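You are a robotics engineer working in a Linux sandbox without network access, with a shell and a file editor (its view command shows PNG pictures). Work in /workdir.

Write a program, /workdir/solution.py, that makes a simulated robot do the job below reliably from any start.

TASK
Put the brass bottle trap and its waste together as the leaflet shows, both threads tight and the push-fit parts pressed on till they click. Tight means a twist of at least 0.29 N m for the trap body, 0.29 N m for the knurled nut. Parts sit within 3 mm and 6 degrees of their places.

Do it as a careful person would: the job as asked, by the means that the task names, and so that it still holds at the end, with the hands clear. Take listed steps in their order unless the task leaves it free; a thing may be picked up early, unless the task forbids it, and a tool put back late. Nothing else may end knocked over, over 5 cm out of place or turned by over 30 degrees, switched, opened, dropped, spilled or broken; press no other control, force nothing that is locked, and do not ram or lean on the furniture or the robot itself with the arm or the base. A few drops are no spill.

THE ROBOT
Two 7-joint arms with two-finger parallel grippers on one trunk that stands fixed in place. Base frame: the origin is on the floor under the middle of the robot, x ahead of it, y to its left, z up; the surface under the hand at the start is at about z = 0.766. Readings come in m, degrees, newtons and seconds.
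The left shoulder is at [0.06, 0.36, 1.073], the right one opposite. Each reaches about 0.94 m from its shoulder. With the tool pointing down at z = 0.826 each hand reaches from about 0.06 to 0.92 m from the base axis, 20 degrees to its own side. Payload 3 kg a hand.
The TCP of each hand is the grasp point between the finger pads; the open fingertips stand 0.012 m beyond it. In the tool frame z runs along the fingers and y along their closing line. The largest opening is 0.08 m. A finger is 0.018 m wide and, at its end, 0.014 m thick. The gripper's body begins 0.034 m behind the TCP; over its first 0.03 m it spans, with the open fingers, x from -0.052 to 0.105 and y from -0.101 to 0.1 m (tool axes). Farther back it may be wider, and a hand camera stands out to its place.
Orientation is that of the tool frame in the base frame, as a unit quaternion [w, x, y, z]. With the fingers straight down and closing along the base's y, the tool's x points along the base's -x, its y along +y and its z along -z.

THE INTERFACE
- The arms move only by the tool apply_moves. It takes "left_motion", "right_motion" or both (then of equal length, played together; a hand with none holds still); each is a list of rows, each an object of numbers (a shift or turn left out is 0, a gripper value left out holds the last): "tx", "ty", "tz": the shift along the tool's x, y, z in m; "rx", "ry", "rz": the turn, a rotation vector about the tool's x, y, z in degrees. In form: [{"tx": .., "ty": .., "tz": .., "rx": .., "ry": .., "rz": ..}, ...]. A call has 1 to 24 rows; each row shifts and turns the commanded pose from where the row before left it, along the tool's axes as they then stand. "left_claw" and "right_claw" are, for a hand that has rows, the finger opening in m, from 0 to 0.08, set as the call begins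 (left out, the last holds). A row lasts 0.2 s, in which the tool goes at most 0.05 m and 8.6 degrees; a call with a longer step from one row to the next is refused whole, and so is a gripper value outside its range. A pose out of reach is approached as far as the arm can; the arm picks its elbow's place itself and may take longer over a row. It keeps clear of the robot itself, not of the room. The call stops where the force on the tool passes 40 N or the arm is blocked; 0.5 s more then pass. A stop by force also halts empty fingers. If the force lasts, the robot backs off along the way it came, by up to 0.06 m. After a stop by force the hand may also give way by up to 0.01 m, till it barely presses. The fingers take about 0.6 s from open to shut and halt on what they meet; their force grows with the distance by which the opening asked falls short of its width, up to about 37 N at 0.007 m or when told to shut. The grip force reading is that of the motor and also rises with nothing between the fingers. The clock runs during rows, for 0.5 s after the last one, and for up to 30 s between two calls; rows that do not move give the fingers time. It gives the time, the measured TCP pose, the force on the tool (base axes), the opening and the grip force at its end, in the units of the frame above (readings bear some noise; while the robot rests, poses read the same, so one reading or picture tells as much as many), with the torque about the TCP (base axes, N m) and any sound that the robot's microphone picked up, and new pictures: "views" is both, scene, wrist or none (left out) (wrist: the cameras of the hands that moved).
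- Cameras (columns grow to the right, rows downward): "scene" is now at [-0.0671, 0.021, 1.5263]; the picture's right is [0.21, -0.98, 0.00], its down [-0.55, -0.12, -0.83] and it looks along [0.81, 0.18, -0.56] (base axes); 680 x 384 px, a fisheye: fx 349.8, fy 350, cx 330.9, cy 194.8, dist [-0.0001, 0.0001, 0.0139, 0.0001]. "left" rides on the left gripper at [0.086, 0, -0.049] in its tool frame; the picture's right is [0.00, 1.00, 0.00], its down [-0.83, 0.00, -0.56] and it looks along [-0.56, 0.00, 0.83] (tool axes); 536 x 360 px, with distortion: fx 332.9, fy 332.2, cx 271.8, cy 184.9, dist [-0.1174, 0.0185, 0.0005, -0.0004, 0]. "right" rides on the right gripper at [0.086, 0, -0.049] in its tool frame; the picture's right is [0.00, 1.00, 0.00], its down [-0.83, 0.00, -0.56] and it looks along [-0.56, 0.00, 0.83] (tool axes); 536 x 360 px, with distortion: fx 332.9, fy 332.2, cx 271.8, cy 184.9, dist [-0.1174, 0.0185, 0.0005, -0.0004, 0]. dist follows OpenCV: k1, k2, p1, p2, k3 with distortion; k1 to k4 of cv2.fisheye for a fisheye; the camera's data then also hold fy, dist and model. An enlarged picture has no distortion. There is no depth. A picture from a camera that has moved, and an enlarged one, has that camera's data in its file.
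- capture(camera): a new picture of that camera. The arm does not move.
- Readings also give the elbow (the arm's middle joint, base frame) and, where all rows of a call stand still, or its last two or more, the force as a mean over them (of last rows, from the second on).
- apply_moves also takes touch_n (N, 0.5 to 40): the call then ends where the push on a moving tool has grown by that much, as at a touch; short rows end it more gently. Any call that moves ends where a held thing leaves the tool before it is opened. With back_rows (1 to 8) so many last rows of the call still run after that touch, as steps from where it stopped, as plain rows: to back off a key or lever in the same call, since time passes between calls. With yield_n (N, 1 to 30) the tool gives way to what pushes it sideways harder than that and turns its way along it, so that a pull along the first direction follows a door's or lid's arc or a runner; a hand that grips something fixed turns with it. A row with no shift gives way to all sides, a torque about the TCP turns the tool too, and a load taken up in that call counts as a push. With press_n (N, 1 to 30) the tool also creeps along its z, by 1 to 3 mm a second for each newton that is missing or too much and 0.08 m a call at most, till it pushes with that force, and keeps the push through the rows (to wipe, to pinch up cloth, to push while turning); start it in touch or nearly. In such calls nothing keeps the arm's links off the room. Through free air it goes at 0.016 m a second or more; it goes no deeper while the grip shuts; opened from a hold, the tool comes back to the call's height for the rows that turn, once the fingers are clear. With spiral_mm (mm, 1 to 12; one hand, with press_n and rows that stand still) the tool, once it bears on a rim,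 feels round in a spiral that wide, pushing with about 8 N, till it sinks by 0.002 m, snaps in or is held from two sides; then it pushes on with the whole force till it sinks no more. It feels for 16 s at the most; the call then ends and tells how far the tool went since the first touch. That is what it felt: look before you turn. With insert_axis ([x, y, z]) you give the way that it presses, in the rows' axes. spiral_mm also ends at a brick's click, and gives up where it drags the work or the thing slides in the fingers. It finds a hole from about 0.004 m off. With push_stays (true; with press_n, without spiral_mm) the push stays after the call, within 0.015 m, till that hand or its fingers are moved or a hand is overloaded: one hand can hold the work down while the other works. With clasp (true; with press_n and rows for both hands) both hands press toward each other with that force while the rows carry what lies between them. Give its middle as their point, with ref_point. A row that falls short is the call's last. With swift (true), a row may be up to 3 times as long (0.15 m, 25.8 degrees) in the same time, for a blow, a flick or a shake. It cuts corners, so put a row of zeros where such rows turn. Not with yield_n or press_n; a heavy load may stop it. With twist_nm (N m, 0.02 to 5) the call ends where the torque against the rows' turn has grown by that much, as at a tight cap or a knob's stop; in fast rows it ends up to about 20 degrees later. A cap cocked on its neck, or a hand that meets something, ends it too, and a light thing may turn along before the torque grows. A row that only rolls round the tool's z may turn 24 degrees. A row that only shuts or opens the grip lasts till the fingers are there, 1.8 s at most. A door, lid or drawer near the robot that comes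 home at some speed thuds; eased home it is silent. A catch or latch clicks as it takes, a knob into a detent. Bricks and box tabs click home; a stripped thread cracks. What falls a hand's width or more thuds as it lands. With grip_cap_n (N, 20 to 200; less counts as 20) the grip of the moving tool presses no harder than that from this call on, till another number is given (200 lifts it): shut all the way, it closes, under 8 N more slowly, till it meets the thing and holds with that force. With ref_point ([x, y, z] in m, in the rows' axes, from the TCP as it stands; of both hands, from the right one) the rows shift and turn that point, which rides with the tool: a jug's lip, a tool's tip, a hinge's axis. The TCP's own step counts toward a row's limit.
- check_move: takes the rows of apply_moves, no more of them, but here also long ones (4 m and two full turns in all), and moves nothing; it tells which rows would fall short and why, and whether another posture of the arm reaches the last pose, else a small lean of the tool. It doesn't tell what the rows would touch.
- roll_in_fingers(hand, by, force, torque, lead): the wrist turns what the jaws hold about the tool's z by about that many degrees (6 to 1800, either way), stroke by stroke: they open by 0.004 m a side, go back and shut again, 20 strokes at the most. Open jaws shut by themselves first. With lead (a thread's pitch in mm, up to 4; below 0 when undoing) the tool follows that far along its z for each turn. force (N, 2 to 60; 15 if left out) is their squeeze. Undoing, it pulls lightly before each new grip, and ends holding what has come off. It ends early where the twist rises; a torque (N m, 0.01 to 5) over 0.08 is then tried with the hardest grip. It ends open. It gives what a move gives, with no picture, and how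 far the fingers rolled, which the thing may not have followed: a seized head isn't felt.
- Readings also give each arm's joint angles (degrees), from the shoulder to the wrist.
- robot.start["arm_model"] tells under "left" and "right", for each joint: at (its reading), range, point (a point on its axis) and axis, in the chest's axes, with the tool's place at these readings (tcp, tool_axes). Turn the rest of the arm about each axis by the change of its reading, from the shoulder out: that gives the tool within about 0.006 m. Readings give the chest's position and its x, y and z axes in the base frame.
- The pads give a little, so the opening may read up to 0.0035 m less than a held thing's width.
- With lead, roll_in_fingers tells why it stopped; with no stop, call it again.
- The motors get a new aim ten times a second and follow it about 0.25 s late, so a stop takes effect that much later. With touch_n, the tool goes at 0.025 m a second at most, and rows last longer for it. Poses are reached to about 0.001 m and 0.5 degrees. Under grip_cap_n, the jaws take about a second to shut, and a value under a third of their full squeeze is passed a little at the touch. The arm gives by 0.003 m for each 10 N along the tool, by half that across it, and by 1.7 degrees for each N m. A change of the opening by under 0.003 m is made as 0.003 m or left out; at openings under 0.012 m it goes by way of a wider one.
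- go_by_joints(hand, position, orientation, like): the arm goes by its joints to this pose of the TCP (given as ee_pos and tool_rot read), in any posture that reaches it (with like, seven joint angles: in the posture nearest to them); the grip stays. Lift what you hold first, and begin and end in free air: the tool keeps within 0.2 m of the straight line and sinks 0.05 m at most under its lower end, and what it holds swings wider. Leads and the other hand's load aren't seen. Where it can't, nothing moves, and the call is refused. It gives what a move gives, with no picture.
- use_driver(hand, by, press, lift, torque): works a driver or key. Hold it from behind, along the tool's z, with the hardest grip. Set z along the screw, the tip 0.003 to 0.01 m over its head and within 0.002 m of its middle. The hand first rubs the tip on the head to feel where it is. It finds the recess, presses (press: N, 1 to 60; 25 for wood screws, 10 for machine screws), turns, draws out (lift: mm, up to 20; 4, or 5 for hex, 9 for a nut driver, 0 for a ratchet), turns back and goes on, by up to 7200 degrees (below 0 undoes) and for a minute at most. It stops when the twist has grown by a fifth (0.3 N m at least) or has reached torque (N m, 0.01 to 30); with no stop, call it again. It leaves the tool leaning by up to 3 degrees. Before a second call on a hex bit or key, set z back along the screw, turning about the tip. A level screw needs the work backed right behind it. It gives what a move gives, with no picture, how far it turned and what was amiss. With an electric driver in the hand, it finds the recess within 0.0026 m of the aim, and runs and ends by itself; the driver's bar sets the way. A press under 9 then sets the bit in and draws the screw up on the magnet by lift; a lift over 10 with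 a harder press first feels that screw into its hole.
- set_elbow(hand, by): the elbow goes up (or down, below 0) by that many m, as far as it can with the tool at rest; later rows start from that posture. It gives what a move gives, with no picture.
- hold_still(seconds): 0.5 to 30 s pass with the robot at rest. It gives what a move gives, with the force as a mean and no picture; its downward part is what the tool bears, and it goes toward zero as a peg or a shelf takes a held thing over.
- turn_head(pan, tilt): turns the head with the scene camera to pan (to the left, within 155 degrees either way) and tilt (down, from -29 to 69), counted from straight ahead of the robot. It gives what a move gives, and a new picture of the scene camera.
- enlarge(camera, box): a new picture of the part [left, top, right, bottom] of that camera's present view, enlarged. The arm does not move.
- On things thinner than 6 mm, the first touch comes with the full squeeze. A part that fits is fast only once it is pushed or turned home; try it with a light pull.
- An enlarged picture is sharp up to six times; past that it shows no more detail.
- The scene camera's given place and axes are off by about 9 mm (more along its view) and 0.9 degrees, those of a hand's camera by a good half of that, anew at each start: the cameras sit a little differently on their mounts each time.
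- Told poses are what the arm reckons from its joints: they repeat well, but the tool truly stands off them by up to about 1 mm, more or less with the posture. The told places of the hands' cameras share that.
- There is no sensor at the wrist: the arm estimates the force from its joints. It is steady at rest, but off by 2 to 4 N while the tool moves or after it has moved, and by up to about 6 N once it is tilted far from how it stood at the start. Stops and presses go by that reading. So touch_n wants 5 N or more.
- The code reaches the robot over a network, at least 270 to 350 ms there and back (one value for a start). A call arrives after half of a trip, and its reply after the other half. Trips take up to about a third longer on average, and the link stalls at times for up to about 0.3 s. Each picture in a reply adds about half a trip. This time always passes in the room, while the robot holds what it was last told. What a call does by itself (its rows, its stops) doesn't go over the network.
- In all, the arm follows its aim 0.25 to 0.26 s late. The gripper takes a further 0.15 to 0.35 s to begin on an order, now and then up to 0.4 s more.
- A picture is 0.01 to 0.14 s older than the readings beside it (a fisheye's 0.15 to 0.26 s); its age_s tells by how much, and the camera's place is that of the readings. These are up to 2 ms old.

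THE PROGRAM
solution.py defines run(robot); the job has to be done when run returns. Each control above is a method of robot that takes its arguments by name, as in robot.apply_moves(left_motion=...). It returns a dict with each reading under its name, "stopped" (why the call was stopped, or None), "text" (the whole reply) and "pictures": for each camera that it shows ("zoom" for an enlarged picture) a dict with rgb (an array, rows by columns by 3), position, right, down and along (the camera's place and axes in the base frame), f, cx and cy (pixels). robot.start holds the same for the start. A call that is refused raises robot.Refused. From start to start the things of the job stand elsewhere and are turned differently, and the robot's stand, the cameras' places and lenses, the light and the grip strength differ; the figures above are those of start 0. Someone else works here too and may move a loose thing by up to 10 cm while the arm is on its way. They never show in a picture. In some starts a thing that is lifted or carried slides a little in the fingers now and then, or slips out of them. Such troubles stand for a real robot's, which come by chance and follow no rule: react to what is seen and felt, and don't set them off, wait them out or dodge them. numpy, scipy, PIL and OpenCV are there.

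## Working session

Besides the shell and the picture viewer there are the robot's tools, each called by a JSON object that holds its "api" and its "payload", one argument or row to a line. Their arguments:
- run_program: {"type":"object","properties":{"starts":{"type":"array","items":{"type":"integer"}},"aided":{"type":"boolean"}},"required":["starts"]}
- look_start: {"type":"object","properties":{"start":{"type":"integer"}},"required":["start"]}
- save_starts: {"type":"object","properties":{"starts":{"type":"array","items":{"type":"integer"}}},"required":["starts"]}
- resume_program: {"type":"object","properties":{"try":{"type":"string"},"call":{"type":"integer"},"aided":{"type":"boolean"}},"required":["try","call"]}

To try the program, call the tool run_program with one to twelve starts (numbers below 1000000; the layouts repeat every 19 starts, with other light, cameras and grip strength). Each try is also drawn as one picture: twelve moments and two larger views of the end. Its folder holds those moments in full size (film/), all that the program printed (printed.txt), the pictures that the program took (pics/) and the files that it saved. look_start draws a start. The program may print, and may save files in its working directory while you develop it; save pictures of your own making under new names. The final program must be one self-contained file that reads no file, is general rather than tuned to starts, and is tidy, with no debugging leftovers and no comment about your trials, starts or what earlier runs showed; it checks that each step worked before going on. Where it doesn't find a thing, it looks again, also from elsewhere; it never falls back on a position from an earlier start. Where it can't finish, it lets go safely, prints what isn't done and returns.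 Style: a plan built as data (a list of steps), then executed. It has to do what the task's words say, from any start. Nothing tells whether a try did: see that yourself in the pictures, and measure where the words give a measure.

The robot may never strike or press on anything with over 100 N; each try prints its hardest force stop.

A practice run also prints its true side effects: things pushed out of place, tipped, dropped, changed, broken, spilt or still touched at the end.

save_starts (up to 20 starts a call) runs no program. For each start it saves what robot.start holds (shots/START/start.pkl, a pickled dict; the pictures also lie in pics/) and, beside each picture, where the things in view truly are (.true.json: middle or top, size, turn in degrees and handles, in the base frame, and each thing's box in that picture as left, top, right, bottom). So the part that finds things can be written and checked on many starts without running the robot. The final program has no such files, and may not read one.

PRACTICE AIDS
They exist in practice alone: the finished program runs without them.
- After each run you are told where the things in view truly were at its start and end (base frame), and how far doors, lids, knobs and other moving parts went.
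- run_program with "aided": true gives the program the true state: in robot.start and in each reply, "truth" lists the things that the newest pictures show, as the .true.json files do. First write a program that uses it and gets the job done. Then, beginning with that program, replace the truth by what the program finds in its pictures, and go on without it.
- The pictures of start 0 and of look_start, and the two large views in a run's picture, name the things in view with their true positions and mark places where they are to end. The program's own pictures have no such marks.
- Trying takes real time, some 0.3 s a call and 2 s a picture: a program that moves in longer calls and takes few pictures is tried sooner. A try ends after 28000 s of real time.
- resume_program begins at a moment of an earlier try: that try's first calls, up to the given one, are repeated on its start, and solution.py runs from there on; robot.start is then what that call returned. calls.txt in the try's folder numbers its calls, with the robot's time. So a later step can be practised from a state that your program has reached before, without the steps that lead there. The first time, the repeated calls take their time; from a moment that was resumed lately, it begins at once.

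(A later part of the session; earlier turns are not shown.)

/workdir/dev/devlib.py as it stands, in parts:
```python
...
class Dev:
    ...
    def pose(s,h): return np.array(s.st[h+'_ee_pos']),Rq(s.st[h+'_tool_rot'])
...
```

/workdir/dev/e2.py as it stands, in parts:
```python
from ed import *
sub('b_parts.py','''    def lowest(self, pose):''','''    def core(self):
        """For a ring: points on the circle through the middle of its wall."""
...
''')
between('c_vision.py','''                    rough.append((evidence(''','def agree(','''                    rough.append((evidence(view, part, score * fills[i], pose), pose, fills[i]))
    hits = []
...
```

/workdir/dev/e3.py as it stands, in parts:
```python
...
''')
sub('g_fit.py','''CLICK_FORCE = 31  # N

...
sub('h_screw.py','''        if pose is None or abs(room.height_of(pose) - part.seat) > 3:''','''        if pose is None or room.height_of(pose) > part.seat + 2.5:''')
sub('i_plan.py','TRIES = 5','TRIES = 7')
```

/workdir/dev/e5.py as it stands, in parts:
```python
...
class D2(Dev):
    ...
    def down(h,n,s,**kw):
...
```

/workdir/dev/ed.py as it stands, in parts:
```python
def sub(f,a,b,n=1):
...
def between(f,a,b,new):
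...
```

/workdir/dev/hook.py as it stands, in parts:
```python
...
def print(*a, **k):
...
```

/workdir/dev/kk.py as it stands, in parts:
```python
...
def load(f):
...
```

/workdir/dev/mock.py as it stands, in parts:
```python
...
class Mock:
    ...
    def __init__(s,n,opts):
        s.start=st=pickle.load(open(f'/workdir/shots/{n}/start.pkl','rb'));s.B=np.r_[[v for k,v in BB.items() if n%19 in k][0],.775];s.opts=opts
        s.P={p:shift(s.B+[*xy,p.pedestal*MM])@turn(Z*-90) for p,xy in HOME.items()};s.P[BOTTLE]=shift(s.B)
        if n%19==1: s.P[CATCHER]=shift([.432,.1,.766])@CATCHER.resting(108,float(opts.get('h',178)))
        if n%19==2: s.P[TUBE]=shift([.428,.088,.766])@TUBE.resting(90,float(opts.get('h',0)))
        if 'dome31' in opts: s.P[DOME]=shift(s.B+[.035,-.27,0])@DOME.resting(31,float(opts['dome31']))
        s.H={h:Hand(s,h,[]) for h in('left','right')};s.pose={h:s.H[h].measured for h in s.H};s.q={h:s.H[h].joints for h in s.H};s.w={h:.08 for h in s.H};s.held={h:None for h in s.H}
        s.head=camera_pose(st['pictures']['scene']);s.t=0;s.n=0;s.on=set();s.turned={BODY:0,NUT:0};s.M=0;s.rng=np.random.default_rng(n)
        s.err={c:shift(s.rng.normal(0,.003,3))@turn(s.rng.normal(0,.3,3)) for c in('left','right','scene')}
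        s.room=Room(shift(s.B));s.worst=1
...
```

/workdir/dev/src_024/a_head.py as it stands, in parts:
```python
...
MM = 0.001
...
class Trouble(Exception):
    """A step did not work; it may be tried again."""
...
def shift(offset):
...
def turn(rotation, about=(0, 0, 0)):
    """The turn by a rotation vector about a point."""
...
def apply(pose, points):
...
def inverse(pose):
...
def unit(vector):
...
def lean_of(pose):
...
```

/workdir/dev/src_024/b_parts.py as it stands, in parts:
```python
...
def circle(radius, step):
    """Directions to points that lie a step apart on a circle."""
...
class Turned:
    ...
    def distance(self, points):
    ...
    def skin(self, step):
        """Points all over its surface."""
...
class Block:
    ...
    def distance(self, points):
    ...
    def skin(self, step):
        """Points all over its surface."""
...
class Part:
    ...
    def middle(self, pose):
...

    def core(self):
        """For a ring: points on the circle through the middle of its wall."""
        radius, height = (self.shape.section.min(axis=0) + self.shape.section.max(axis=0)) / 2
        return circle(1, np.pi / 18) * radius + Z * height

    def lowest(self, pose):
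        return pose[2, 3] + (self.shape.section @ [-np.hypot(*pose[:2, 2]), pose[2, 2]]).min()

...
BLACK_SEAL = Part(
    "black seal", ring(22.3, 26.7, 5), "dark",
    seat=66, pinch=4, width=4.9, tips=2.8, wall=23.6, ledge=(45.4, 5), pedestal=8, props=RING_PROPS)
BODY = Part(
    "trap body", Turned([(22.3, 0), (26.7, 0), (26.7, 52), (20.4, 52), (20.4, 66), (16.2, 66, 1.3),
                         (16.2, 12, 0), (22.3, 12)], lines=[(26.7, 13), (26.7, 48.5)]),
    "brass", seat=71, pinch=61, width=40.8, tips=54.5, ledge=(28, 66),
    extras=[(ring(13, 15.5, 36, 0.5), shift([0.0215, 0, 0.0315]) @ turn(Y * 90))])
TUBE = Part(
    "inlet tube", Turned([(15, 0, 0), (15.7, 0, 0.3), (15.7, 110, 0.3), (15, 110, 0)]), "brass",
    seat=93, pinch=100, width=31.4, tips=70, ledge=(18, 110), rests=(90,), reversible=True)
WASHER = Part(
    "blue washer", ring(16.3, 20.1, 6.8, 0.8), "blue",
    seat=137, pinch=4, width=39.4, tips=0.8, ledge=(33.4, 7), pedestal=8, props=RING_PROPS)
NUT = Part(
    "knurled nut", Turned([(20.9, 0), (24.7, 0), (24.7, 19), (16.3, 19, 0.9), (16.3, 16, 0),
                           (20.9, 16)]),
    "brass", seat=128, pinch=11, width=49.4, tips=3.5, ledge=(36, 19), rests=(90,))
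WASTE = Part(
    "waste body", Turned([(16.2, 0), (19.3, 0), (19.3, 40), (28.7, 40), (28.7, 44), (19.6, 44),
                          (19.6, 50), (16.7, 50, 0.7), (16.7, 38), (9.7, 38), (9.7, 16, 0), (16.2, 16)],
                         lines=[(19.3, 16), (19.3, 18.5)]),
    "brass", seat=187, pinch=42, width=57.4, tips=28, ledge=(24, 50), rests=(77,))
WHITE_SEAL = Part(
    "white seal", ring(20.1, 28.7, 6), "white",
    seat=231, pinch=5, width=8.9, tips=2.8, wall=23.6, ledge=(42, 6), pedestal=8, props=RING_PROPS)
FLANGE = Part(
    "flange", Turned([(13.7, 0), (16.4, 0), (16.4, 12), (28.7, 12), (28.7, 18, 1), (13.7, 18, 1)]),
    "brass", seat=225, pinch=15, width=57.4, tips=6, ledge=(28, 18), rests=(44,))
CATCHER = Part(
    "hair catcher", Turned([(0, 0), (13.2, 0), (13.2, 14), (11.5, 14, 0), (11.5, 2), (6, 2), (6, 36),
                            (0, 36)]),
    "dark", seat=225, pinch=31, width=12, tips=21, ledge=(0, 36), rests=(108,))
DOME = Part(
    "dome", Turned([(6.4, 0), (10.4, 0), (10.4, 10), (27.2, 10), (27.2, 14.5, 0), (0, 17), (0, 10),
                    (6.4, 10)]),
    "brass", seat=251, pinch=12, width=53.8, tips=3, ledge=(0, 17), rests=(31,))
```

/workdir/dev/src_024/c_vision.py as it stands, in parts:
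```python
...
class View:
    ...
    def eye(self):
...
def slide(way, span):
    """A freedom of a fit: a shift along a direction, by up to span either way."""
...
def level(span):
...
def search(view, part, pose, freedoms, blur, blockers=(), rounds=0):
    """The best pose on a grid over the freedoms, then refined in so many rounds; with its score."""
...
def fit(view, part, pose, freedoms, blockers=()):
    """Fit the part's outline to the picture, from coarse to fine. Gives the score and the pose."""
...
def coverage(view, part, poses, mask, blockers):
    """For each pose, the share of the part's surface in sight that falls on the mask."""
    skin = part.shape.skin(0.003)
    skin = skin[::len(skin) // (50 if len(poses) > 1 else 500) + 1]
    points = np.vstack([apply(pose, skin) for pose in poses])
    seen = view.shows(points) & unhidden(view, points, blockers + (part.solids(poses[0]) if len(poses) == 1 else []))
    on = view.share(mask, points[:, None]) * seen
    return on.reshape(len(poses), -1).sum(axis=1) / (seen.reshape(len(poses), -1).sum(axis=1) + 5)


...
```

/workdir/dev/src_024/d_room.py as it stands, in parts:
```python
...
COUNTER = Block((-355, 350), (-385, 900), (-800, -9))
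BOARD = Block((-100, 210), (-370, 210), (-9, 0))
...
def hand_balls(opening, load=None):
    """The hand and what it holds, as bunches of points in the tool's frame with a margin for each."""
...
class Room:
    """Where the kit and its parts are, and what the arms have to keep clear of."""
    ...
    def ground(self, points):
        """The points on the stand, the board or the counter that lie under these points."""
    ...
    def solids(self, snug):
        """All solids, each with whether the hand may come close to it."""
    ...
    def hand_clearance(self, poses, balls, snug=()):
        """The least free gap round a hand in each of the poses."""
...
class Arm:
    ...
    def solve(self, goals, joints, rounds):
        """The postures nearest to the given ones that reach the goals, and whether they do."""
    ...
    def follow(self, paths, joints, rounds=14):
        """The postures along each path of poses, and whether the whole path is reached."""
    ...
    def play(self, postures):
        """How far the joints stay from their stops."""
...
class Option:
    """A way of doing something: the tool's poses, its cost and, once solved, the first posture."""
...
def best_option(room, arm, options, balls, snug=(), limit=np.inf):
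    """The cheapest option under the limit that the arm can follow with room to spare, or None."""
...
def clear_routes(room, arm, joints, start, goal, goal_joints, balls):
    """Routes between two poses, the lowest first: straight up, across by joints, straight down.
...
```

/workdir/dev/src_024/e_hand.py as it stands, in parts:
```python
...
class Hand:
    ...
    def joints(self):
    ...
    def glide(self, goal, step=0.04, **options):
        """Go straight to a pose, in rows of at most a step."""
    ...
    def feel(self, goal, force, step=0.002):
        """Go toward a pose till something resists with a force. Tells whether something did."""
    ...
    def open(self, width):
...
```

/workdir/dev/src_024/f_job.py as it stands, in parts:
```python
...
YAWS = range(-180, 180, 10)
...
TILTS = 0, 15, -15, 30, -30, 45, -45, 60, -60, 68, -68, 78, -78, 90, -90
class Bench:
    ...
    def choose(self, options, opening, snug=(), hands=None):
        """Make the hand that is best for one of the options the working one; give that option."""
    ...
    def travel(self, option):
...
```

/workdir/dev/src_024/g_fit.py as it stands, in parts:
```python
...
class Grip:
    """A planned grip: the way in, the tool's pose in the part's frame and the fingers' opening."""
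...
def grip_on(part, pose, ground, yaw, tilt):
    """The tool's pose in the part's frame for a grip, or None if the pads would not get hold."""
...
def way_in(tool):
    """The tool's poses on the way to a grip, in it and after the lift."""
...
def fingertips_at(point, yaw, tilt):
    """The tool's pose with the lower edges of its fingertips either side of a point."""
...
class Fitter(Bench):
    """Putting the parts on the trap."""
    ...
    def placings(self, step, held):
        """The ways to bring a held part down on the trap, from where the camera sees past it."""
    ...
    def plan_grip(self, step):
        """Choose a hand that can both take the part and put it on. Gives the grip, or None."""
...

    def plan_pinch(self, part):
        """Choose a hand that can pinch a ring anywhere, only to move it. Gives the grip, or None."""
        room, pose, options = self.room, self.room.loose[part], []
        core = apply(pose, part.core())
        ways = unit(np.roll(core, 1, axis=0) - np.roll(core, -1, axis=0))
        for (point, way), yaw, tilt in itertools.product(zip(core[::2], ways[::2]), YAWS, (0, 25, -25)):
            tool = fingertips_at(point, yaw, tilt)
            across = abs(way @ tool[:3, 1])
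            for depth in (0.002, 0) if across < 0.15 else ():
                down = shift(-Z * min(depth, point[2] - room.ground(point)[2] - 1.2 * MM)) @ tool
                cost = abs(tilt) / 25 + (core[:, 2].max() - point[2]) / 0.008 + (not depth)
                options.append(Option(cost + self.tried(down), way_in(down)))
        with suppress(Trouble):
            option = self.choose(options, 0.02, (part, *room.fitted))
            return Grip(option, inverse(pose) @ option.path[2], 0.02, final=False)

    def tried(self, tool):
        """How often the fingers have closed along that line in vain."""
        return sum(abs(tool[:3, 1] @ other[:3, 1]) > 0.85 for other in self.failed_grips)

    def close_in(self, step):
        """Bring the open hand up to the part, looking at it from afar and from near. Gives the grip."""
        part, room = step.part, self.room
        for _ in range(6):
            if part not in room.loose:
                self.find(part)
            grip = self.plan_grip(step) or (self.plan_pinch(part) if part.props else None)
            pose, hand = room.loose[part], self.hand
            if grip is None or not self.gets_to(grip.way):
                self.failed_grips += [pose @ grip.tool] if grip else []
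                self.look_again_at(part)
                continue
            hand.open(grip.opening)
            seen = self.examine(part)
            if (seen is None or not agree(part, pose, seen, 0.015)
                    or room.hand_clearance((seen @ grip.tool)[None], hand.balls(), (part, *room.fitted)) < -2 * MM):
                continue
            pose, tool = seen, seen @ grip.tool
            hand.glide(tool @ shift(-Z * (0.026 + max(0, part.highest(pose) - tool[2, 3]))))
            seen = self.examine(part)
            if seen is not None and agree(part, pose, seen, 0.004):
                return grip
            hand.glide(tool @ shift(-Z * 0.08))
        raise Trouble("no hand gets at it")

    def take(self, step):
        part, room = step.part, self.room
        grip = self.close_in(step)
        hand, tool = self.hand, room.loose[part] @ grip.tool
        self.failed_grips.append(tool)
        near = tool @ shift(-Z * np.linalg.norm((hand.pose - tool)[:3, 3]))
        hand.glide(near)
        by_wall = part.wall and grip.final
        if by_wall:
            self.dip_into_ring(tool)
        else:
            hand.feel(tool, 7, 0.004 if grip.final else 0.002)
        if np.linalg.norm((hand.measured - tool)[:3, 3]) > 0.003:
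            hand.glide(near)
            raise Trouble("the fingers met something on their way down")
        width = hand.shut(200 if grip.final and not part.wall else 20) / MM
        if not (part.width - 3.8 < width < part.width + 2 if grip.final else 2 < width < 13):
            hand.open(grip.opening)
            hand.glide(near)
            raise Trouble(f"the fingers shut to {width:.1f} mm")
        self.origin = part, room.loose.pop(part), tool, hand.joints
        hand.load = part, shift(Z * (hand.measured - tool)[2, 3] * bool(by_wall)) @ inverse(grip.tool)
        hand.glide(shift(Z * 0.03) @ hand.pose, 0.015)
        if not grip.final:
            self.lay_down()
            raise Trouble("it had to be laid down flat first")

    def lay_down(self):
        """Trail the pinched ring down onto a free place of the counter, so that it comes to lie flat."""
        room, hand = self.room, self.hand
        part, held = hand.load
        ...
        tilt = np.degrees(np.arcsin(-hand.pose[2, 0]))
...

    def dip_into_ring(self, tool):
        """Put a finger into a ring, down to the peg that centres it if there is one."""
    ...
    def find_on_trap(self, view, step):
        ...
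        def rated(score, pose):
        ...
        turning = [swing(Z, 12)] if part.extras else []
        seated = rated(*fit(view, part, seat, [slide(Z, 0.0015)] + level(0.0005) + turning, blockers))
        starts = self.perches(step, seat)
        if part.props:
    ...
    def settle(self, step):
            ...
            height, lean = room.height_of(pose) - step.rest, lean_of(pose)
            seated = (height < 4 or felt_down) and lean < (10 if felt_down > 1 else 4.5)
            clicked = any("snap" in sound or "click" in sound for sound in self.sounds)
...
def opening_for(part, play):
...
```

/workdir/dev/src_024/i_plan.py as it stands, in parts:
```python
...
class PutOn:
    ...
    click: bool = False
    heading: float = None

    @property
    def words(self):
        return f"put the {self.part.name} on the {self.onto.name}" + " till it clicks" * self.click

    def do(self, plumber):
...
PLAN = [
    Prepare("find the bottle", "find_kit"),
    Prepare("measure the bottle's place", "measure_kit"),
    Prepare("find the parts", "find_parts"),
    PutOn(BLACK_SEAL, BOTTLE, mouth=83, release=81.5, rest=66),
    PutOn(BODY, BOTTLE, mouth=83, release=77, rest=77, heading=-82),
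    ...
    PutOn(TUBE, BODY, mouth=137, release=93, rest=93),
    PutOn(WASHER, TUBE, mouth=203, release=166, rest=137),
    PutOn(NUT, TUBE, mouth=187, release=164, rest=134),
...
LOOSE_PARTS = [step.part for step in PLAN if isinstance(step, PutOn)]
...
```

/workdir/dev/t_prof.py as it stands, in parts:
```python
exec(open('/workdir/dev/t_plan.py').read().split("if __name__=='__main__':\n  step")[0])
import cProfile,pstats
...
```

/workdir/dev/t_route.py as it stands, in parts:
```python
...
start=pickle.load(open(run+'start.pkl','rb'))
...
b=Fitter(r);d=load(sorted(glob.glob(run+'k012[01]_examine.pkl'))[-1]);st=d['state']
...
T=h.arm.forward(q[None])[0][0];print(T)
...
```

```bash
cd /workdir/dev; python3 - <<'E'
from ed import *
between('d_room.py','def clear_routes(',None,'''def clear_routes(room, arm, joints, start, goal, goal_joints, balls):
    """Routes between two poses, the lowest first: straight up, across by joints, straight down.

    A route is given as the two ends of its crossing and the posture at the second one.
    """
    low, legs = min(start[2, 3], goal[2, 3]), []
    for end, posture in (start, joints), (goal, goal_joints):
        ways = [-back * room.kit[:3, 0] + Z * max(0, low + rise - end[2, 3])
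                for back in (0, 0.08) for rise in (0, 0.03, 0.06, 0.1, 0.15, 0.2, 0.26, 0.32)]
        paths = np.array([[shift(way * share) @ end for share in np.linspace(0, 1, 5)] for way in ways])
        postures, reached = arm.follow(paths, np.tile(posture, (len(ways), 1)))
        gaps = room.gaps(arm, postures, balls)
        clear = (gaps > min(0.002, gaps[0, 0] - MM)).all(axis=1)
        supple = arm.play(postures[:, -1]) > min(8, arm.play(posture) - 1)
        legs.append((paths[:, -1], postures[:, -1], gaps[0, 0], reached & clear & supple))
    (ups, firsts, first_gap, rising), (overs, lasts, last_gap, sinking) = legs
    wanted = np.minimum(0.015, np.linspace(first_gap, last_gap, 22) - 2 * MM)
    for level_ones in True, False:
        pairs = np.argwhere(np.outer(rising, sinking) & (np.eye(len(ups)) == level_ones))
        if len(pairs):
            gaps = np.vstack([room.gaps(arm, np.linspace(firsts[i], lasts[j], 22, axis=1), balls)
                              for i, j in (batch.T for batch in np.array_split(pairs, len(pairs) // 20 + 1))])
            order = np.argsort(np.maximum(wanted - gaps, 0).max(axis=1), kind="stable")
            pairs = pairs[order][(gaps[order] > np.minimum(wanted, 0.004)).all(axis=1)]
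        if len(pairs):
            break
    return [(ups[i], overs[j], lasts[j]) for i, j in pairs]


''')
E
sed -i '/^import inspect/d; /^src=open/d' t_route.py; time python3 t_route.py
cat > t_moved.py <<'E'
"""Monte Carlo: is a moved part still graspable? t_moved.py SEED N [names]"""
from kk import *
import sys,time
cv2.setNumThreads(1)
BB={0:(.583,.125),1:(.583,.075),3:(.583,-.025),5:(.683,.025),6:(.683,.125),7:(.583,.025),8:(.633,.075),9:(.683,.075)}
HOME={BLACK_SEAL:(-.055,.135),WASHER:(.022,.145),BODY:(.1,.1645),TUBE:(.175,.11),CATCHER:(.035,-.115),NUT:(.037,-.19),WASTE:(-.05,-.125),WHITE_SEAL:(-.05,-.215),FLANGE:(-.05,-.305),DOME:(.037,-.28)}
STEPS=[s for s in PLAN if isinstance(s,PutOn)]
class R: pass
def setup(n,step):
    r=R();r.start=pickle.load(open(f'/workdir/shots/{n}/start.pkl','rb'));b=Fitter(r);b.room=room=Room(shift([*BB[n],.775]))
    for s in STEPS:
        if STEPS.index(s)<STEPS.index(step): room.fitted[s.part]=shift(Z*s.part.seat*MM)@turn(Z*-90)
        else: room.loose[s.part]=room.kit@shift([*HOME[s.part],s.part.pedestal*MM])@turn(Z*-90)
    return b
def moved(b,part,rng,gap=.004):
    room=b.room;home=room.loose.pop(part)
    while 1:
        a=rng.uniform(0,6.283);d=rng.uniform(.03,.075)*np.array([np.cos(a),np.sin(a),0]);T=shift(room.ground(home[:3,3]+d)+Z*.0002)@turn(Z*-90)
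        pts=np.vstack([apply(p,sh.skin(.004)) for sh,p in part.solids(T)]);pts=pts[pts[:,2]>T[2,3]+.001]
        g=min(sh.distance(apply(inverse(p),pts)).min()-(0 if sh in (COUNTER,BOARD) else gap) for sh,p,_ in room.solids(()))
        if g>0 and np.ptp(room.ground(pts[pts[:,2]<T[2,3]+.004])[:,2])<.001: room.loose[part]=T;return T
if __name__=='__main__':
    rng=np.random.default_rng(int(sys.argv[1]))
    for i in range(int(sys.argv[2])):
        for step in STEPS:
            part=step.part
            if len(sys.argv)>3 and not any(n in part.name for n in sys.argv[3].split(',')): continue
            n=int(rng.choice(list(BB)));b=setup(n,step);T=moved(b,part,rng);t0=time.time();g=b.plan_grip(step);room=b.room;msg=''
            if g is None and hasattr(b,'plan_move'): g=b.plan_move(part)
            if g is not None:
                h=b.hand;j=h.arm.solve(h.rest[None],h.arm.seeds[1:2],40)[0][0]
                r1=clear_routes(room,h.arm,j,h.rest,g.way.path[0],g.way.joints,hand_balls(.06));msg='cost %.1f lean %.0f in %d'%(g.way.cost,180-lean_of(g.way.path[2]),len(r1))
                if g.final:
                    q=h.arm.follow(np.array([g.way.path]),g.way.joints[None])[0][0,-1];room.loose.pop(part);load=part,inverse(g.tool)
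                    try:
                        o=b.choose(b.placings(step,load[1]),opening_for(part,10),room.fitted,[h])
                        msg+=' out %d'%len(clear_routes(room,h.arm,q,g.way.path[-1],o.path[0],o.joints,hand_balls(part.width*MM,load)))
                    except Trouble: msg+=' NOPLACE'
                else: msg+=' ASIDE'
            print('%-12s'%part.name,n,(apply(inverse(room.kit),T[:3,3])*1e3).round(),'NONE' if g is None else msg,'%.0fs'%(time.time()-t0),flush=True)
E
ls ../shots | tr '\n' ' '; (python3 t_moved.py 1 8 > /tmp/mv1.txt 2>&1 &); timeout 500 python3 t_moved.py 2 8 > /tmp/mv2.txt 2>&1; cat /tmp/mv[12].txt | sort | grep -E "NONE|in 0|out 0|NOPLACE|Error|line"; cat /tmp/mv[12].txt | wc -l
```

```text
[[-0.17  0.98  0.05  0.76]
 [ 0.95  0.18 -0.27  0.18]
 [-0.27  0.   -0.96  0.91]
 [ 0.    0.    0.    1.  ]]
0.04240969941956237 [ 14.42   5.47  11.66 118.46  15.46  47.58 -63.28] [0.58 0.08 1.05]
16
[ -0.59 -53.86  -8.67 161.32  -7.34  72.37  -3.49]
10
0 1 10 1008 1009 11 12 13 14 15 16 17 18 19 2 20 21 22 3 39 4 40 5 6 7 8 9 hair catcher 1 [  67. -102.    0.] NONE 6s
hair catcher 3 [-11. -72.   0.] NONE 7s
hair catcher 7 [ 41. -85.   0.] NONE 6s
inlet tube   1 [188. 149.   0.] cost 1.9 lean 0 in 0 out 0 8s
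inlet tube   1 [229.  77.  -9.] NONE 6s
inlet tube   3 [188. 146.   0.] cost 3.0 lean 0 in 0 out 0 9s
inlet tube   7 [172. 152.   0.] cost 1.4 lean 0 in 0 out 0 7s
inlet tube   9 [163.  76.   0.] NONE 5s
inlet tube   9 [184.  79.   0.] NONE 6s
inlet tube   9 [186. 148.   0.] cost 8.0 lean 60 in 0 out 0 11s
knurled nut  3 [  34. -160.    0.] NONE 6s
knurled nut  5 [   4. -152.    0.] NONE 6s
knurled nut  5 [   6. -159.    0.] NONE 7s
knurled nut  5 [  53. -163.    0.] NONE 6s
knurled nut  9 [  -1. -157.    0.] NONE 6s
140
real	0m3.954s
user	0m4.122s
sys	0m0.319s
```

```bash
cd /workdir/dev; cat > t_moves.py <<'E'
import re,glob,numpy as np
HOME={'black seal':(-.055,.135),'blue washer':(.022,.145),'trap body':(.1,.149),'inlet tube':(.175,.11),'hair catcher':(.035,-.115),'knurled nut':(.037,-.19),'waste body':(-.05,-.125),'white seal':(-.05,-.215),'flange':(-.05,-.305),'dome':(.037,-.28)}
BB={(0,2):(.583,.125),(1,4,10):(.583,.075),(3,):(.583,-.025),(5,11):(.683,.025),(6,12):(.683,.125),(7,13,16):(.583,.025),(8,14,17):(.633,.075),(9,15,18):(.683,.075)}
for f in sorted(glob.glob('/workdir/runs/0[12]*/log.txt')):
    n=int(f.split('start')[1].split('/')[0]);B=np.array([v for k,v in BB.items() if n%19 in k][0]);seen=set();held=set();out=[];steps=0
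    for l in open(f):
        if '=====' in l: steps+=1;cur=l
        if 'grip_cap_n' in l:
            for p in HOME:
                if 'put the '+p in cur: held.add(p)
        m=re.search(r'EXAMINE ([a-z ]+?) \d.*TRUE \[([^\]]*)\] yaw (\S+) tilt (\d+)',l)
        if m and m[1] not in held:
            p=np.array([float(x) for x in m[2].split(',')]);k=p[:2]-B;d=np.linalg.norm(k-HOME[m[1]])
            if d>.008 and (m[1],round(d,3)) not in seen and int(m[4])<10: seen.add((m[1],round(d,3)));out.append('%s d%.0f to %s z%.0f yaw %s'%(m[1],d*1e3,(k*1e3).round(),p[2]*1e3,m[3]))
    if steps>4: print(f[14:-8],steps,out)
E
python3 t_moves.py
```

```text
017_start0 5 []
017_start1 8 []
017_start2 5 []
017_start9 7 []
018_start0 13 []
018_start1 13 []
018_start12 14 ['knurled nut d30 to [  15. -169.] z784 yaw -91.0']
018_start2 12 []
018_start3 13 ['knurled nut d30 to [  27. -218.] z784 yaw -91.0']
018_start9 13 []
021_start12 16 []
021_start2 16 []
021_start3 16 ['trap body d31 to [128. 163.] z808 yaw -89.0']
021_start9 16 []
022_start116 7 []
022_start120 16 []
022_start121 16 []
022_start122 16 []
022_start127 7 []
022_start129 7 []
023_start3 5 []
023_start5 5 []
023_start6 5 []
023_start7 5 []
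023_start8 5 []
023_start9 5 []
024_start1 16 []
024_start11 16 []
024_start13 9 []
024_start14 10 ['knurled nut d30 to [  46. -161.] z784 yaw -90.0']
024_start20 16 []
024_start4 16 []
```

```bash
cd /workdir/dev; cat > t_none.py <<'E'
from t_moved import *
cases=[(CATCHER,1,67,-102),(CATCHER,3,-11,-72),(CATCHER,7,41,-85),(TUBE,1,229,77),(TUBE,9,163,76),(TUBE,9,184,79),(NUT,3,34,-160),(NUT,5,4,-152),(NUT,5,53,-163),(NUT,9,-1,-157),(NUT,8,46,-161),(TUBE,1,188,149),(TUBE,7,172,152)]
for part,n,x,y in cases:
    step=[s for s in STEPS if s.part is part][0];b=setup(n,step);room=b.room;room.loose[part]=pose=shift(room.ground(room.kit[:3,3]+[x*MM,y*MM,0]))
    out=[]
    for play in (14,7):
      for tilt in TILTS[:9]:
        grips=[grip_on(part,pose,pose[2,3],yaw,tilt) for yaw in range(0,360,5)];tools=[pose@g for g in grips if g is not None]
        if not tools: continue
        balls=hand_balls(opening_for(part,play));gaps=room.hand_clearance(np.array([way_in(t) for t in tools]),balls,(part,)).min(axis=1)
        ok=[best_option(room,h.arm,[Option(0,way_in(t)) for t in tools],balls,(part,)) is not None for h in b.hands] if gaps.max()>=0 else ''
        out.append('%d:%.0f%s'%(tilt,gaps.max()*1e3,''.join('LR'[i] for i,o in enumerate(ok) if o)))
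      out.append('|')
    print(part.name,n,x,y,' '.join(out),flush=True)
E
python3 t_none.py
```

```text
hair catcher 1 67 -102 0:-10 15:-3 -15:-28 30:-4 -30:-24 45:-13 -45:-4 -60:-4 | 0:-10 15:-3 -15:-28 30:-4 -30:-24 45:-13 -45:-4 -60:-4 |
hair catcher 3 -11 -72 0:-4 15:-4 -15:-4 30:-2 -30:-4 45:-13 -45:-4 -60:-0 | 0:-4 15:-4 -15:-4 30:-2 -30:-4 45:-13 -45:-4 -60:-0 |
hair catcher 7 41 -85 0:-2 15:-4 -15:-3 30:-4 -30:-4 45:-13 -45:-4 -60:-0 | 0:-2 15:-4 -15:-3 30:-4 -30:-4 45:-13 -45:-4 -60:-0 |
inlet tube 1 229 77 0:-26 15:-23 -15:-21 30:-22 -30:-18 45:-25 -45:-25 -60:-27 | 0:-26 15:-21 -15:-21 30:-21 -30:-18 45:-25 -45:-25 -60:-27 |
inlet tube 9 163 76 0:-29 15:-16 -15:-28 30:-4 -30:-23 45:-2 -45:-18 -60:-9 | 0:-29 15:-16 -15:-28 30:-4 -30:-23 45:-2 -45:-18 -60:-9 |
inlet tube 9 184 79 0:-27 15:-13 -15:-29 30:-6 -30:-24 45:-6 -45:-18 -60:-9 | 0:-27 15:-13 -15:-29 30:-6 -30:-24 45:-5 -45:-18 -60:-8 |
knurled nut 3 34 -160 0:-1 15:-1 -15:-0 30:-8 -30:-2 45:-30 -45:-4 -60:-8 | 0:-1 15:-1 -15:-0 30:-8 -30:-2 45:-30 -45:-4 -60:-8 |
knurled nut 5 4 -152 0:-0 15:-1 -15:-0 30:-8 -30:-1 45:-30 -45:-2 -60:-8 | 0:-0 15:-1 -15:-0 30:-8 -30:-1 45:-30 -45:-2 -60:-8 |
knurled nut 5 53 -163 0:-2 15:-0 -15:-19 30:-8 -30:-14 45:-30 -45:-3 -60:-8 | 0:-2 15:-0 -15:-19 30:-8 -30:-14 45:-30 -45:-3 -60:-8 |
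knurled nut 9 -1 -157 0:-0 15:-0 -15:-0 30:-5 -30:-0 45:-30 -45:-2 -60:-8 | 0:0R 15:-0 -15:-0 30:-5 -30:-0 45:-30 -45:-2 -60:-8 |
knurled nut 8 46 -161 0:-0 15:-0 -15:-12 30:-8 -30:-8 45:-30 -45:-4 -60:-8 | 0:-0 15:-0 -15:-12 30:-8 -30:-8 45:-30 -45:-4 -60:-8 |
inlet tube 1 188 149 0:6L 15:-4 -15:-2 30:-4 -30:-4 45:-1 -45:-1 -60:1L | 0:6L 15:-4 -15:-2 30:-4 -30:-4 45:-1 -45:-1 -60:1L |
inlet tube 7 172 152 0:10L 15:-2 -15:3L 30:-1 -30:-1 45:5LR -45:5LR -60:8LR | 0:10L 15:-2 -15:3L 30:-1 -30:-1 45:5LR -45:5LR -60:8LR |
```

```bash
cd /workdir/dev; python3 - <<'E'
from ed import *
between('b_parts.py','    def core(self):','    def lowest','''    def rim(self):
        """The inner and the outer radius of its wall at the top."""
        radii = self.shape.section[self.shape.section[:, 1] > self.shape.height - 3.5 * MM, 0]
        return radii.min(), radii.max()

    def core(self):
        """Points on a circle through the middle of that wall."""
        return circle(1, np.pi / 18) * np.mean(self.rim()) + Z * (self.shape.height - 3 * MM)

''')
between('g_fit.py','    def plan_pinch(self, part):','    def tried','''    def plan_pinch(self, part):
        """Choose a hand that can pinch the part's wall, only to move it. Gives the grip, or None."""
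        room, pose, options = self.room, self.room.loose[part], []
        core, opening = apply(pose, part.core()), np.ptp(part.rim()) + 0.014
        ways = unit(np.roll(core, 1, axis=0) - np.roll(core, -1, axis=0))
        for (point, way), yaw, tilt in itertools.product(zip(core[::2], ways[::2]), YAWS, (0, 25, -25)):
            tool = fingertips_at(point, yaw, tilt)
            for shallow, depth in enumerate((0.005, 0.002, 0)) if abs(way @ tool[:3, 1]) < 0.15 else ():
                down = shift(-Z * min(depth, point[2] - room.ground(point)[2] - 1.2 * MM)) @ tool
                cost = abs(tilt) / 25 + (core[:, 2].max() - point[2]) / 0.008 + shallow
                options.append(Option(cost + self.tried(down), way_in(down)))
        with suppress(Trouble):
            option = self.choose(options, opening, (part, *room.fitted))
            return Grip(option, inverse(pose) @ option.path[2], opening, final=False)

''')
sub('g_fit.py','''self.plan_grip(step) or (self.plan_pinch(part) if part.props else None)''','''self.plan_grip(step) or (self.plan_pinch(part) if min(part.rim()) else None)''')
sub('g_fit.py','''            hand.glide(tool @ shift(-Z * 0.08))
        raise Trouble("no hand gets at it")''','''            hand.glide(tool @ shift(-Z * 0.08))
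        room.loose.pop(part, None)
        raise Trouble("no hand gets at it")''')
sub('g_fit.py','''        if not (part.width - 3.8 < width < part.width + 2 if grip.final else 2 < width < 13):''','''        least, most = (part.width - 3.8, part.width + 2) if grip.final else (2, grip.opening / MM - 6)
        if not least < width < most:''')
sub('g_fit.py','''            self.lay_down()
            raise Trouble("it had to be laid down flat first")''','''            self.set_aside(grip.opening)
            raise Trouble("it first had to be moved to where the fingers can get round it")''')
between('g_fit.py','    def lay_down(self):','    def dip_into_ring','''    def set_aside(self, opening):
        """Put the pinched part on a free place of the counter. If it hangs, trail it, so that it lies flat."""
        room, hand = self.room, self.hand
        part, held = hand.load
        pose, tilt = hand.pose @ held, np.degrees(np.arcsin(-hand.pose[2, 0]))
        aside = Y * np.sign(part.middle(held)[1]) * np.mean(part.rim())
        if lean_of(pose) > 20:
            trail, tips = 2 * aside, 0.004
        else:
            trail, tips = 0 * Y, max(0, (hand.pose @ inverse(fingertips_at(0 * Z, hand.yaw, tilt)))[2, 3]
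                                     - part.lowest(pose))
        options = []
        for y, yaw in itertools.product(np.arange(-0.24, 0.17, 0.08), YAWS):
            spot = room.ground(apply(room.kit, np.array([-0.19, y, 0])))
            down = fingertips_at(spot + Z * (tips + MM), yaw, tilt) @ shift(-aside)
            crowd = sum(np.linalg.norm(other.middle(place) - spot) < 0.12 for other, place in room.loose.items())
            options.append(Option(10 * crowd + np.linalg.norm(spot - hand.pose[:3, 3]) / 0.2,
                                  [shift(Z * 0.065) @ down @ shift(trail), down]))
        option = self.choose(options, opening, hands=[hand])
        self.travel(option)
        with suppress(Trouble):
            hand.feel(shift(-Z * 2 * MM) @ option.path[1], 7, 0.004)
        hand.open(opening)
        room.loose[part] = shift(room.ground(apply(option.path[1], aside)))
        self.fallen.add(part)
        hand.glide(shift(Z * 0.06) @ hand.pose)

''')
# seated fit, coverage
sub('g_fit.py','''        seated = rated(*fit(view, part, seat, [slide(Z, 0.0015)] + level(0.0005) + turning, blockers))
''','''        score, pose = fit(view, part, seat, [slide(Z, 0.0015)] + level(0.0005) + turning, blockers)
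        sight = part.middle(pose) - view.eye
        seated = rated(score, shift(sight * max(0, (seat - pose)[2, 3]) / sight[2]) @ pose)
''')
sub('c_vision.py','''.sum(axis=1) + 5)''','''.sum(axis=1) + len(skin) / 20)''')
sub('g_fit.py','''lean < (10 if felt_down > 1 else 4.5)''','''lean < max(step.lean, 10 * (felt_down > 1))''')
sub('i_plan.py','''    heading: float = None

    @property
    def words(self):
        return f"put''','''    heading: float = None
    lean: float = 4.5       # the most it may lean there, until the next part presses it flat

    @property
    def words(self):
        return f"put''')
sub('i_plan.py','release=166, rest=137)','release=166, rest=137, lean=14)')
sub('d_room.py','''        ways = [-back * room.kit[:3, 0] + Z * max(0, low + rise - end[2, 3])
                for back in (0, 0.08) for rise in (0, 0.03, 0.06, 0.1, 0.15, 0.2, 0.26, 0.32)]''','''        ways = [room.kit[:3, :3] @ [x, y, max(0, low + rise - end[2, 3])]
                for x, y in SIDESTEPS for rise in RISES]''')
sub('d_room.py','''def clear_routes(''','''SIDESTEPS = (0, 0), (-0.08, 0), (-0.1, 0.06), (-0.1, -0.06)
RISES = 0, 0.03, 0.06, 0.1, 0.15, 0.2, 0.26, 0.32


def clear_routes(''')
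E
sed -i "s/if g is None and hasattr(b,'plan_move'): g=b.plan_move(part)/if g is None and min(part.rim()): g=b.plan_pinch(part)/" t_moved.py
python3 -c "
from kk import *
for p in LOOSE_PARTS: print(p.name,np.array(p.rim())*1e3)"
(python3 t_moved.py 1 14 nut,tube > /tmp/mv1.txt 2>&1 &); timeout 500 python3 t_moved.py 2 14 nut,tube > /tmp/mv2.txt 2>&1; cat /tmp/mv[12].txt | sort
```

```text
black seal [22.3 26.7]
trap body [16.2 20.4]
inlet tube [15.  15.7]
blue washer [16.3 20.1]
knurled nut [16.3 24.7]
waste body [16.7 19.6]
white seal [20.1 28.7]
flange [13.7 28.7]
hair catcher [0. 6.]
dome [ 0.  27.2]
inlet tube   0 [144. 167.   0.] cost 0.3 lean 0 in 14 out 17 6s
inlet tube   0 [146.  74.   0.] NONE 10s
inlet tube   0 [156.  76.   0.] NONE 8s
inlet tube   0 [172. 159.   0.] cost 0.9 lean 0 in 15 out 4 8s
inlet tube   0 [183. 145.   0.] cost 2.4 lean 0 in 1 out 6 8s
inlet tube   1 [187. 151.   0.] cost 1.5 lean 0 in 1 out 0 12s
inlet tube   3 [105. 105.   0.] cost 0.4 lean 15 in 17 out 26 9s
inlet tube   3 [129. 153.   0.] cost 0.7 lean 15 in 17 out 28 14s
inlet tube   3 [144. 109.   0.] cost 1.6 lean 15 in 16 out 25 10s
inlet tube   5 [115. 141.   0.] cost 0.4 lean 0 in 13 out 27 8s
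inlet tube   5 [133. 159.   0.] cost 0.7 lean 15 in 16 out 24 10s
inlet tube   5 [145.  72.   0.] NONE 10s
inlet tube   5 [147.  89.   0.] cost 3.6 lean 30 in 16 out 24 12s
inlet tube   5 [171. 178.   0.] cost 1.1 lean 15 in 3 out 8 10s
inlet tube   6 [107. 129.   0.] cost 0.4 lean 15 in 19 out 29 13s
inlet tube   6 [117.  75.   0.] cost 4.0 lean 30 in 17 out 22 13s
inlet tube   6 [133. 125.   0.] cost 0.9 lean 15 in 19 out 28 9s
inlet tube   6 [166.  72.   0.] NONE 12s
inlet tube   7 [123. 137.   0.] cost 0.4 lean 15 in 17 out 29 9s
inlet tube   7 [126.  79.   0.] cost 3.9 lean 30 in 16 out 20 8s
inlet tube   7 [134. 126.   0.] cost 1.0 lean 15 in 17 out 27 13s
inlet tube   8 [150.  88.   0.] cost 3.7 lean 30 in 16 out 22 9s
inlet tube   8 [150. 166.   0.] cost 0.6 lean 0 in 2 out 29 9s
inlet tube   8 [155. 174.   0.] cost 0.5 lean 15 in 16 out 18 10s
inlet tube   8 [185. 164.   0.] cost 1.9 lean 15 in 8 out 4 12s
inlet tube   9 [145. 156.   0.] cost 0.8 lean 0 in 8 out 14 9s
inlet tube   9 [153.  75.   0.] NONE 9s
knurled nut  0 [   4. -190.    0.] cost 1.3 lean 0 in 12 out 5 8s
knurled nut  0 [   5. -182.    0.] cost 1.9 lean 0 in 12 out 6 11s
knurled nut  0 [  46. -221.    0.] cost 1.2 lean 0 in 12 ASIDE 11s
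knurled nut  0 [  53. -219.    0.] cost 2.8 lean 0 in 12 ASIDE 12s
knurled nut  0 [  63. -171.    0.] cost 2.9 lean 15 in 11 out 15 10s
knurled nut  1 [  62. -169.    0.] cost 2.9 lean 15 in 14 out 21 12s
knurled nut  3 [  25. -223.    0.] cost 2.8 lean 15 in 14 out 27 10s
knurled nut  3 [  66. -150.    0.] NONE 15s
knurled nut  5 [   0. -176.    0.] cost 2.5 lean 0 in 14 out 22 16s
knurled nut  5 [   7. -227.    0.] cost 0.9 lean 0 in 14 out 27 9s
knurled nut  5 [  -6. -155.    0.] cost 2.9 lean 15 in 14 out 23 11s
knurled nut  5 [  -7. -175.    0.] cost 1.8 lean 15 in 12 out 22 22s
knurled nut  6 [  -9. -160.    0.] cost 2.7 lean 15 in 4 out 2 20s
knurled nut  7 [   7. -166.    0.] cost 2.9 lean 0 in 14 out 23 10s
knurled nut  7 [   9. -231.    0.] cost 0.8 lean 0 in 14 out 27 10s
knurled nut  7 [  50. -154.    0.] cost 2.3 lean 0 in 14 ASIDE 10s
knurled nut  7 [ -13. -164.    0.] cost 2.1 lean 15 in 14 out 11 18s
knurled nut  8 [   6. -173.    0.] cost 2.3 lean 0 in 14 out 18 13s
knurled nut  8 [  61. -171.    0.] NONE 8s
knurled nut  8 [ -16. -161.    0.] cost 2.1 lean 15 in 14 out 3 19s
knurled nut  9 [   1. -150.    0.] cost 1.5 lean 0 in 14 ASIDE 15s
knurled nut  9 [   1. -153.    0.] cost 1.4 lean 0 in 14 ASIDE 13s
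knurled nut  9 [  -1. -157.    0.] cost 1.2 lean 0 in 14 ASIDE 15s
knurled nut  9 [  26. -222.    0.] cost 2.7 lean 15 in 14 out 22 12s
knurled nut  9 [  34. -160.    0.] cost 1.3 lean 0 in 14 ASIDE 12s
knurled nut  9 [  52. -222.    0.] cost 5.3 lean 45 in 6 out 50 12s
```

```bash
cd /workdir; ls; wc -l src/*.py; cat src/build.sh; ls dev; ls runs | tail -20
```

```text
__pycache__
dev
pics
runs
shots
solution.py
src
start0
survey.py
   73 src/a_head.py
  196 src/b_parts.py
  282 src/c_vision.py
  262 src/d_room.py
  141 src/e_hand.py
  280 src/f_job.py
  401 src/g_fit.py
  103 src/h_screw.py
   95 src/i_plan.py
 1833 total
#!/bin/bash
# build.sh [dev files...] -> /workdir/solution.py
cd /workdir; cat src/[a-i]_*.py > solution.py
for f in "$@"; do echo >> solution.py; cat dev/$f >> solution.py; done
python3 -m py_compile solution.py && wc -l solution.py
boss.py
cal0.pkl
cal16.pkl
devlib.py
drop.py
e1.py
e2.py
e3.py
e4.py
e5.py
ed.py
f.sh
hook.py
kin.py
kin2.py
kk.py
lg.sh
log.txt
meas.py
meas2.py
mock.py
mont.py
recal.py
room.py
sheet.py
side.py
sm.sh
src_022
src_024
t_bias.py
t_bias2.py
t_body.py
t_cal.py
t_col.py
t_col2.py
t_drift.py
t_exam.py
t_first.py
t_gap.py
t_gap2.py
t_gap3.py
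t_insp.py
t_kin.py
t_leaf.py
t_lu.py
t_mem.py
t_mockbody.py
t_model.py
t_moved.py
t_moves.py
t_none.py
t_park.py
t_perch.py
t_plan.py
t_plan2.py
t_prof.py
t_prof2.py
t_ref.py
t_ring.py
t_route.py
t_scan.py
t_see.py
t_tube.py
t_tube2.py
t_tw.py
tomo.py
top.py
vis0.py
022_start119
022_start120
022_start121
022_start122
022_start124
022_start125
022_start127
022_start129
023_start3
023_start5
023_start6
023_start7
023_start8
023_start9
024_start1
024_start11
024_start13
024_start14
024_start20
024_start4
```

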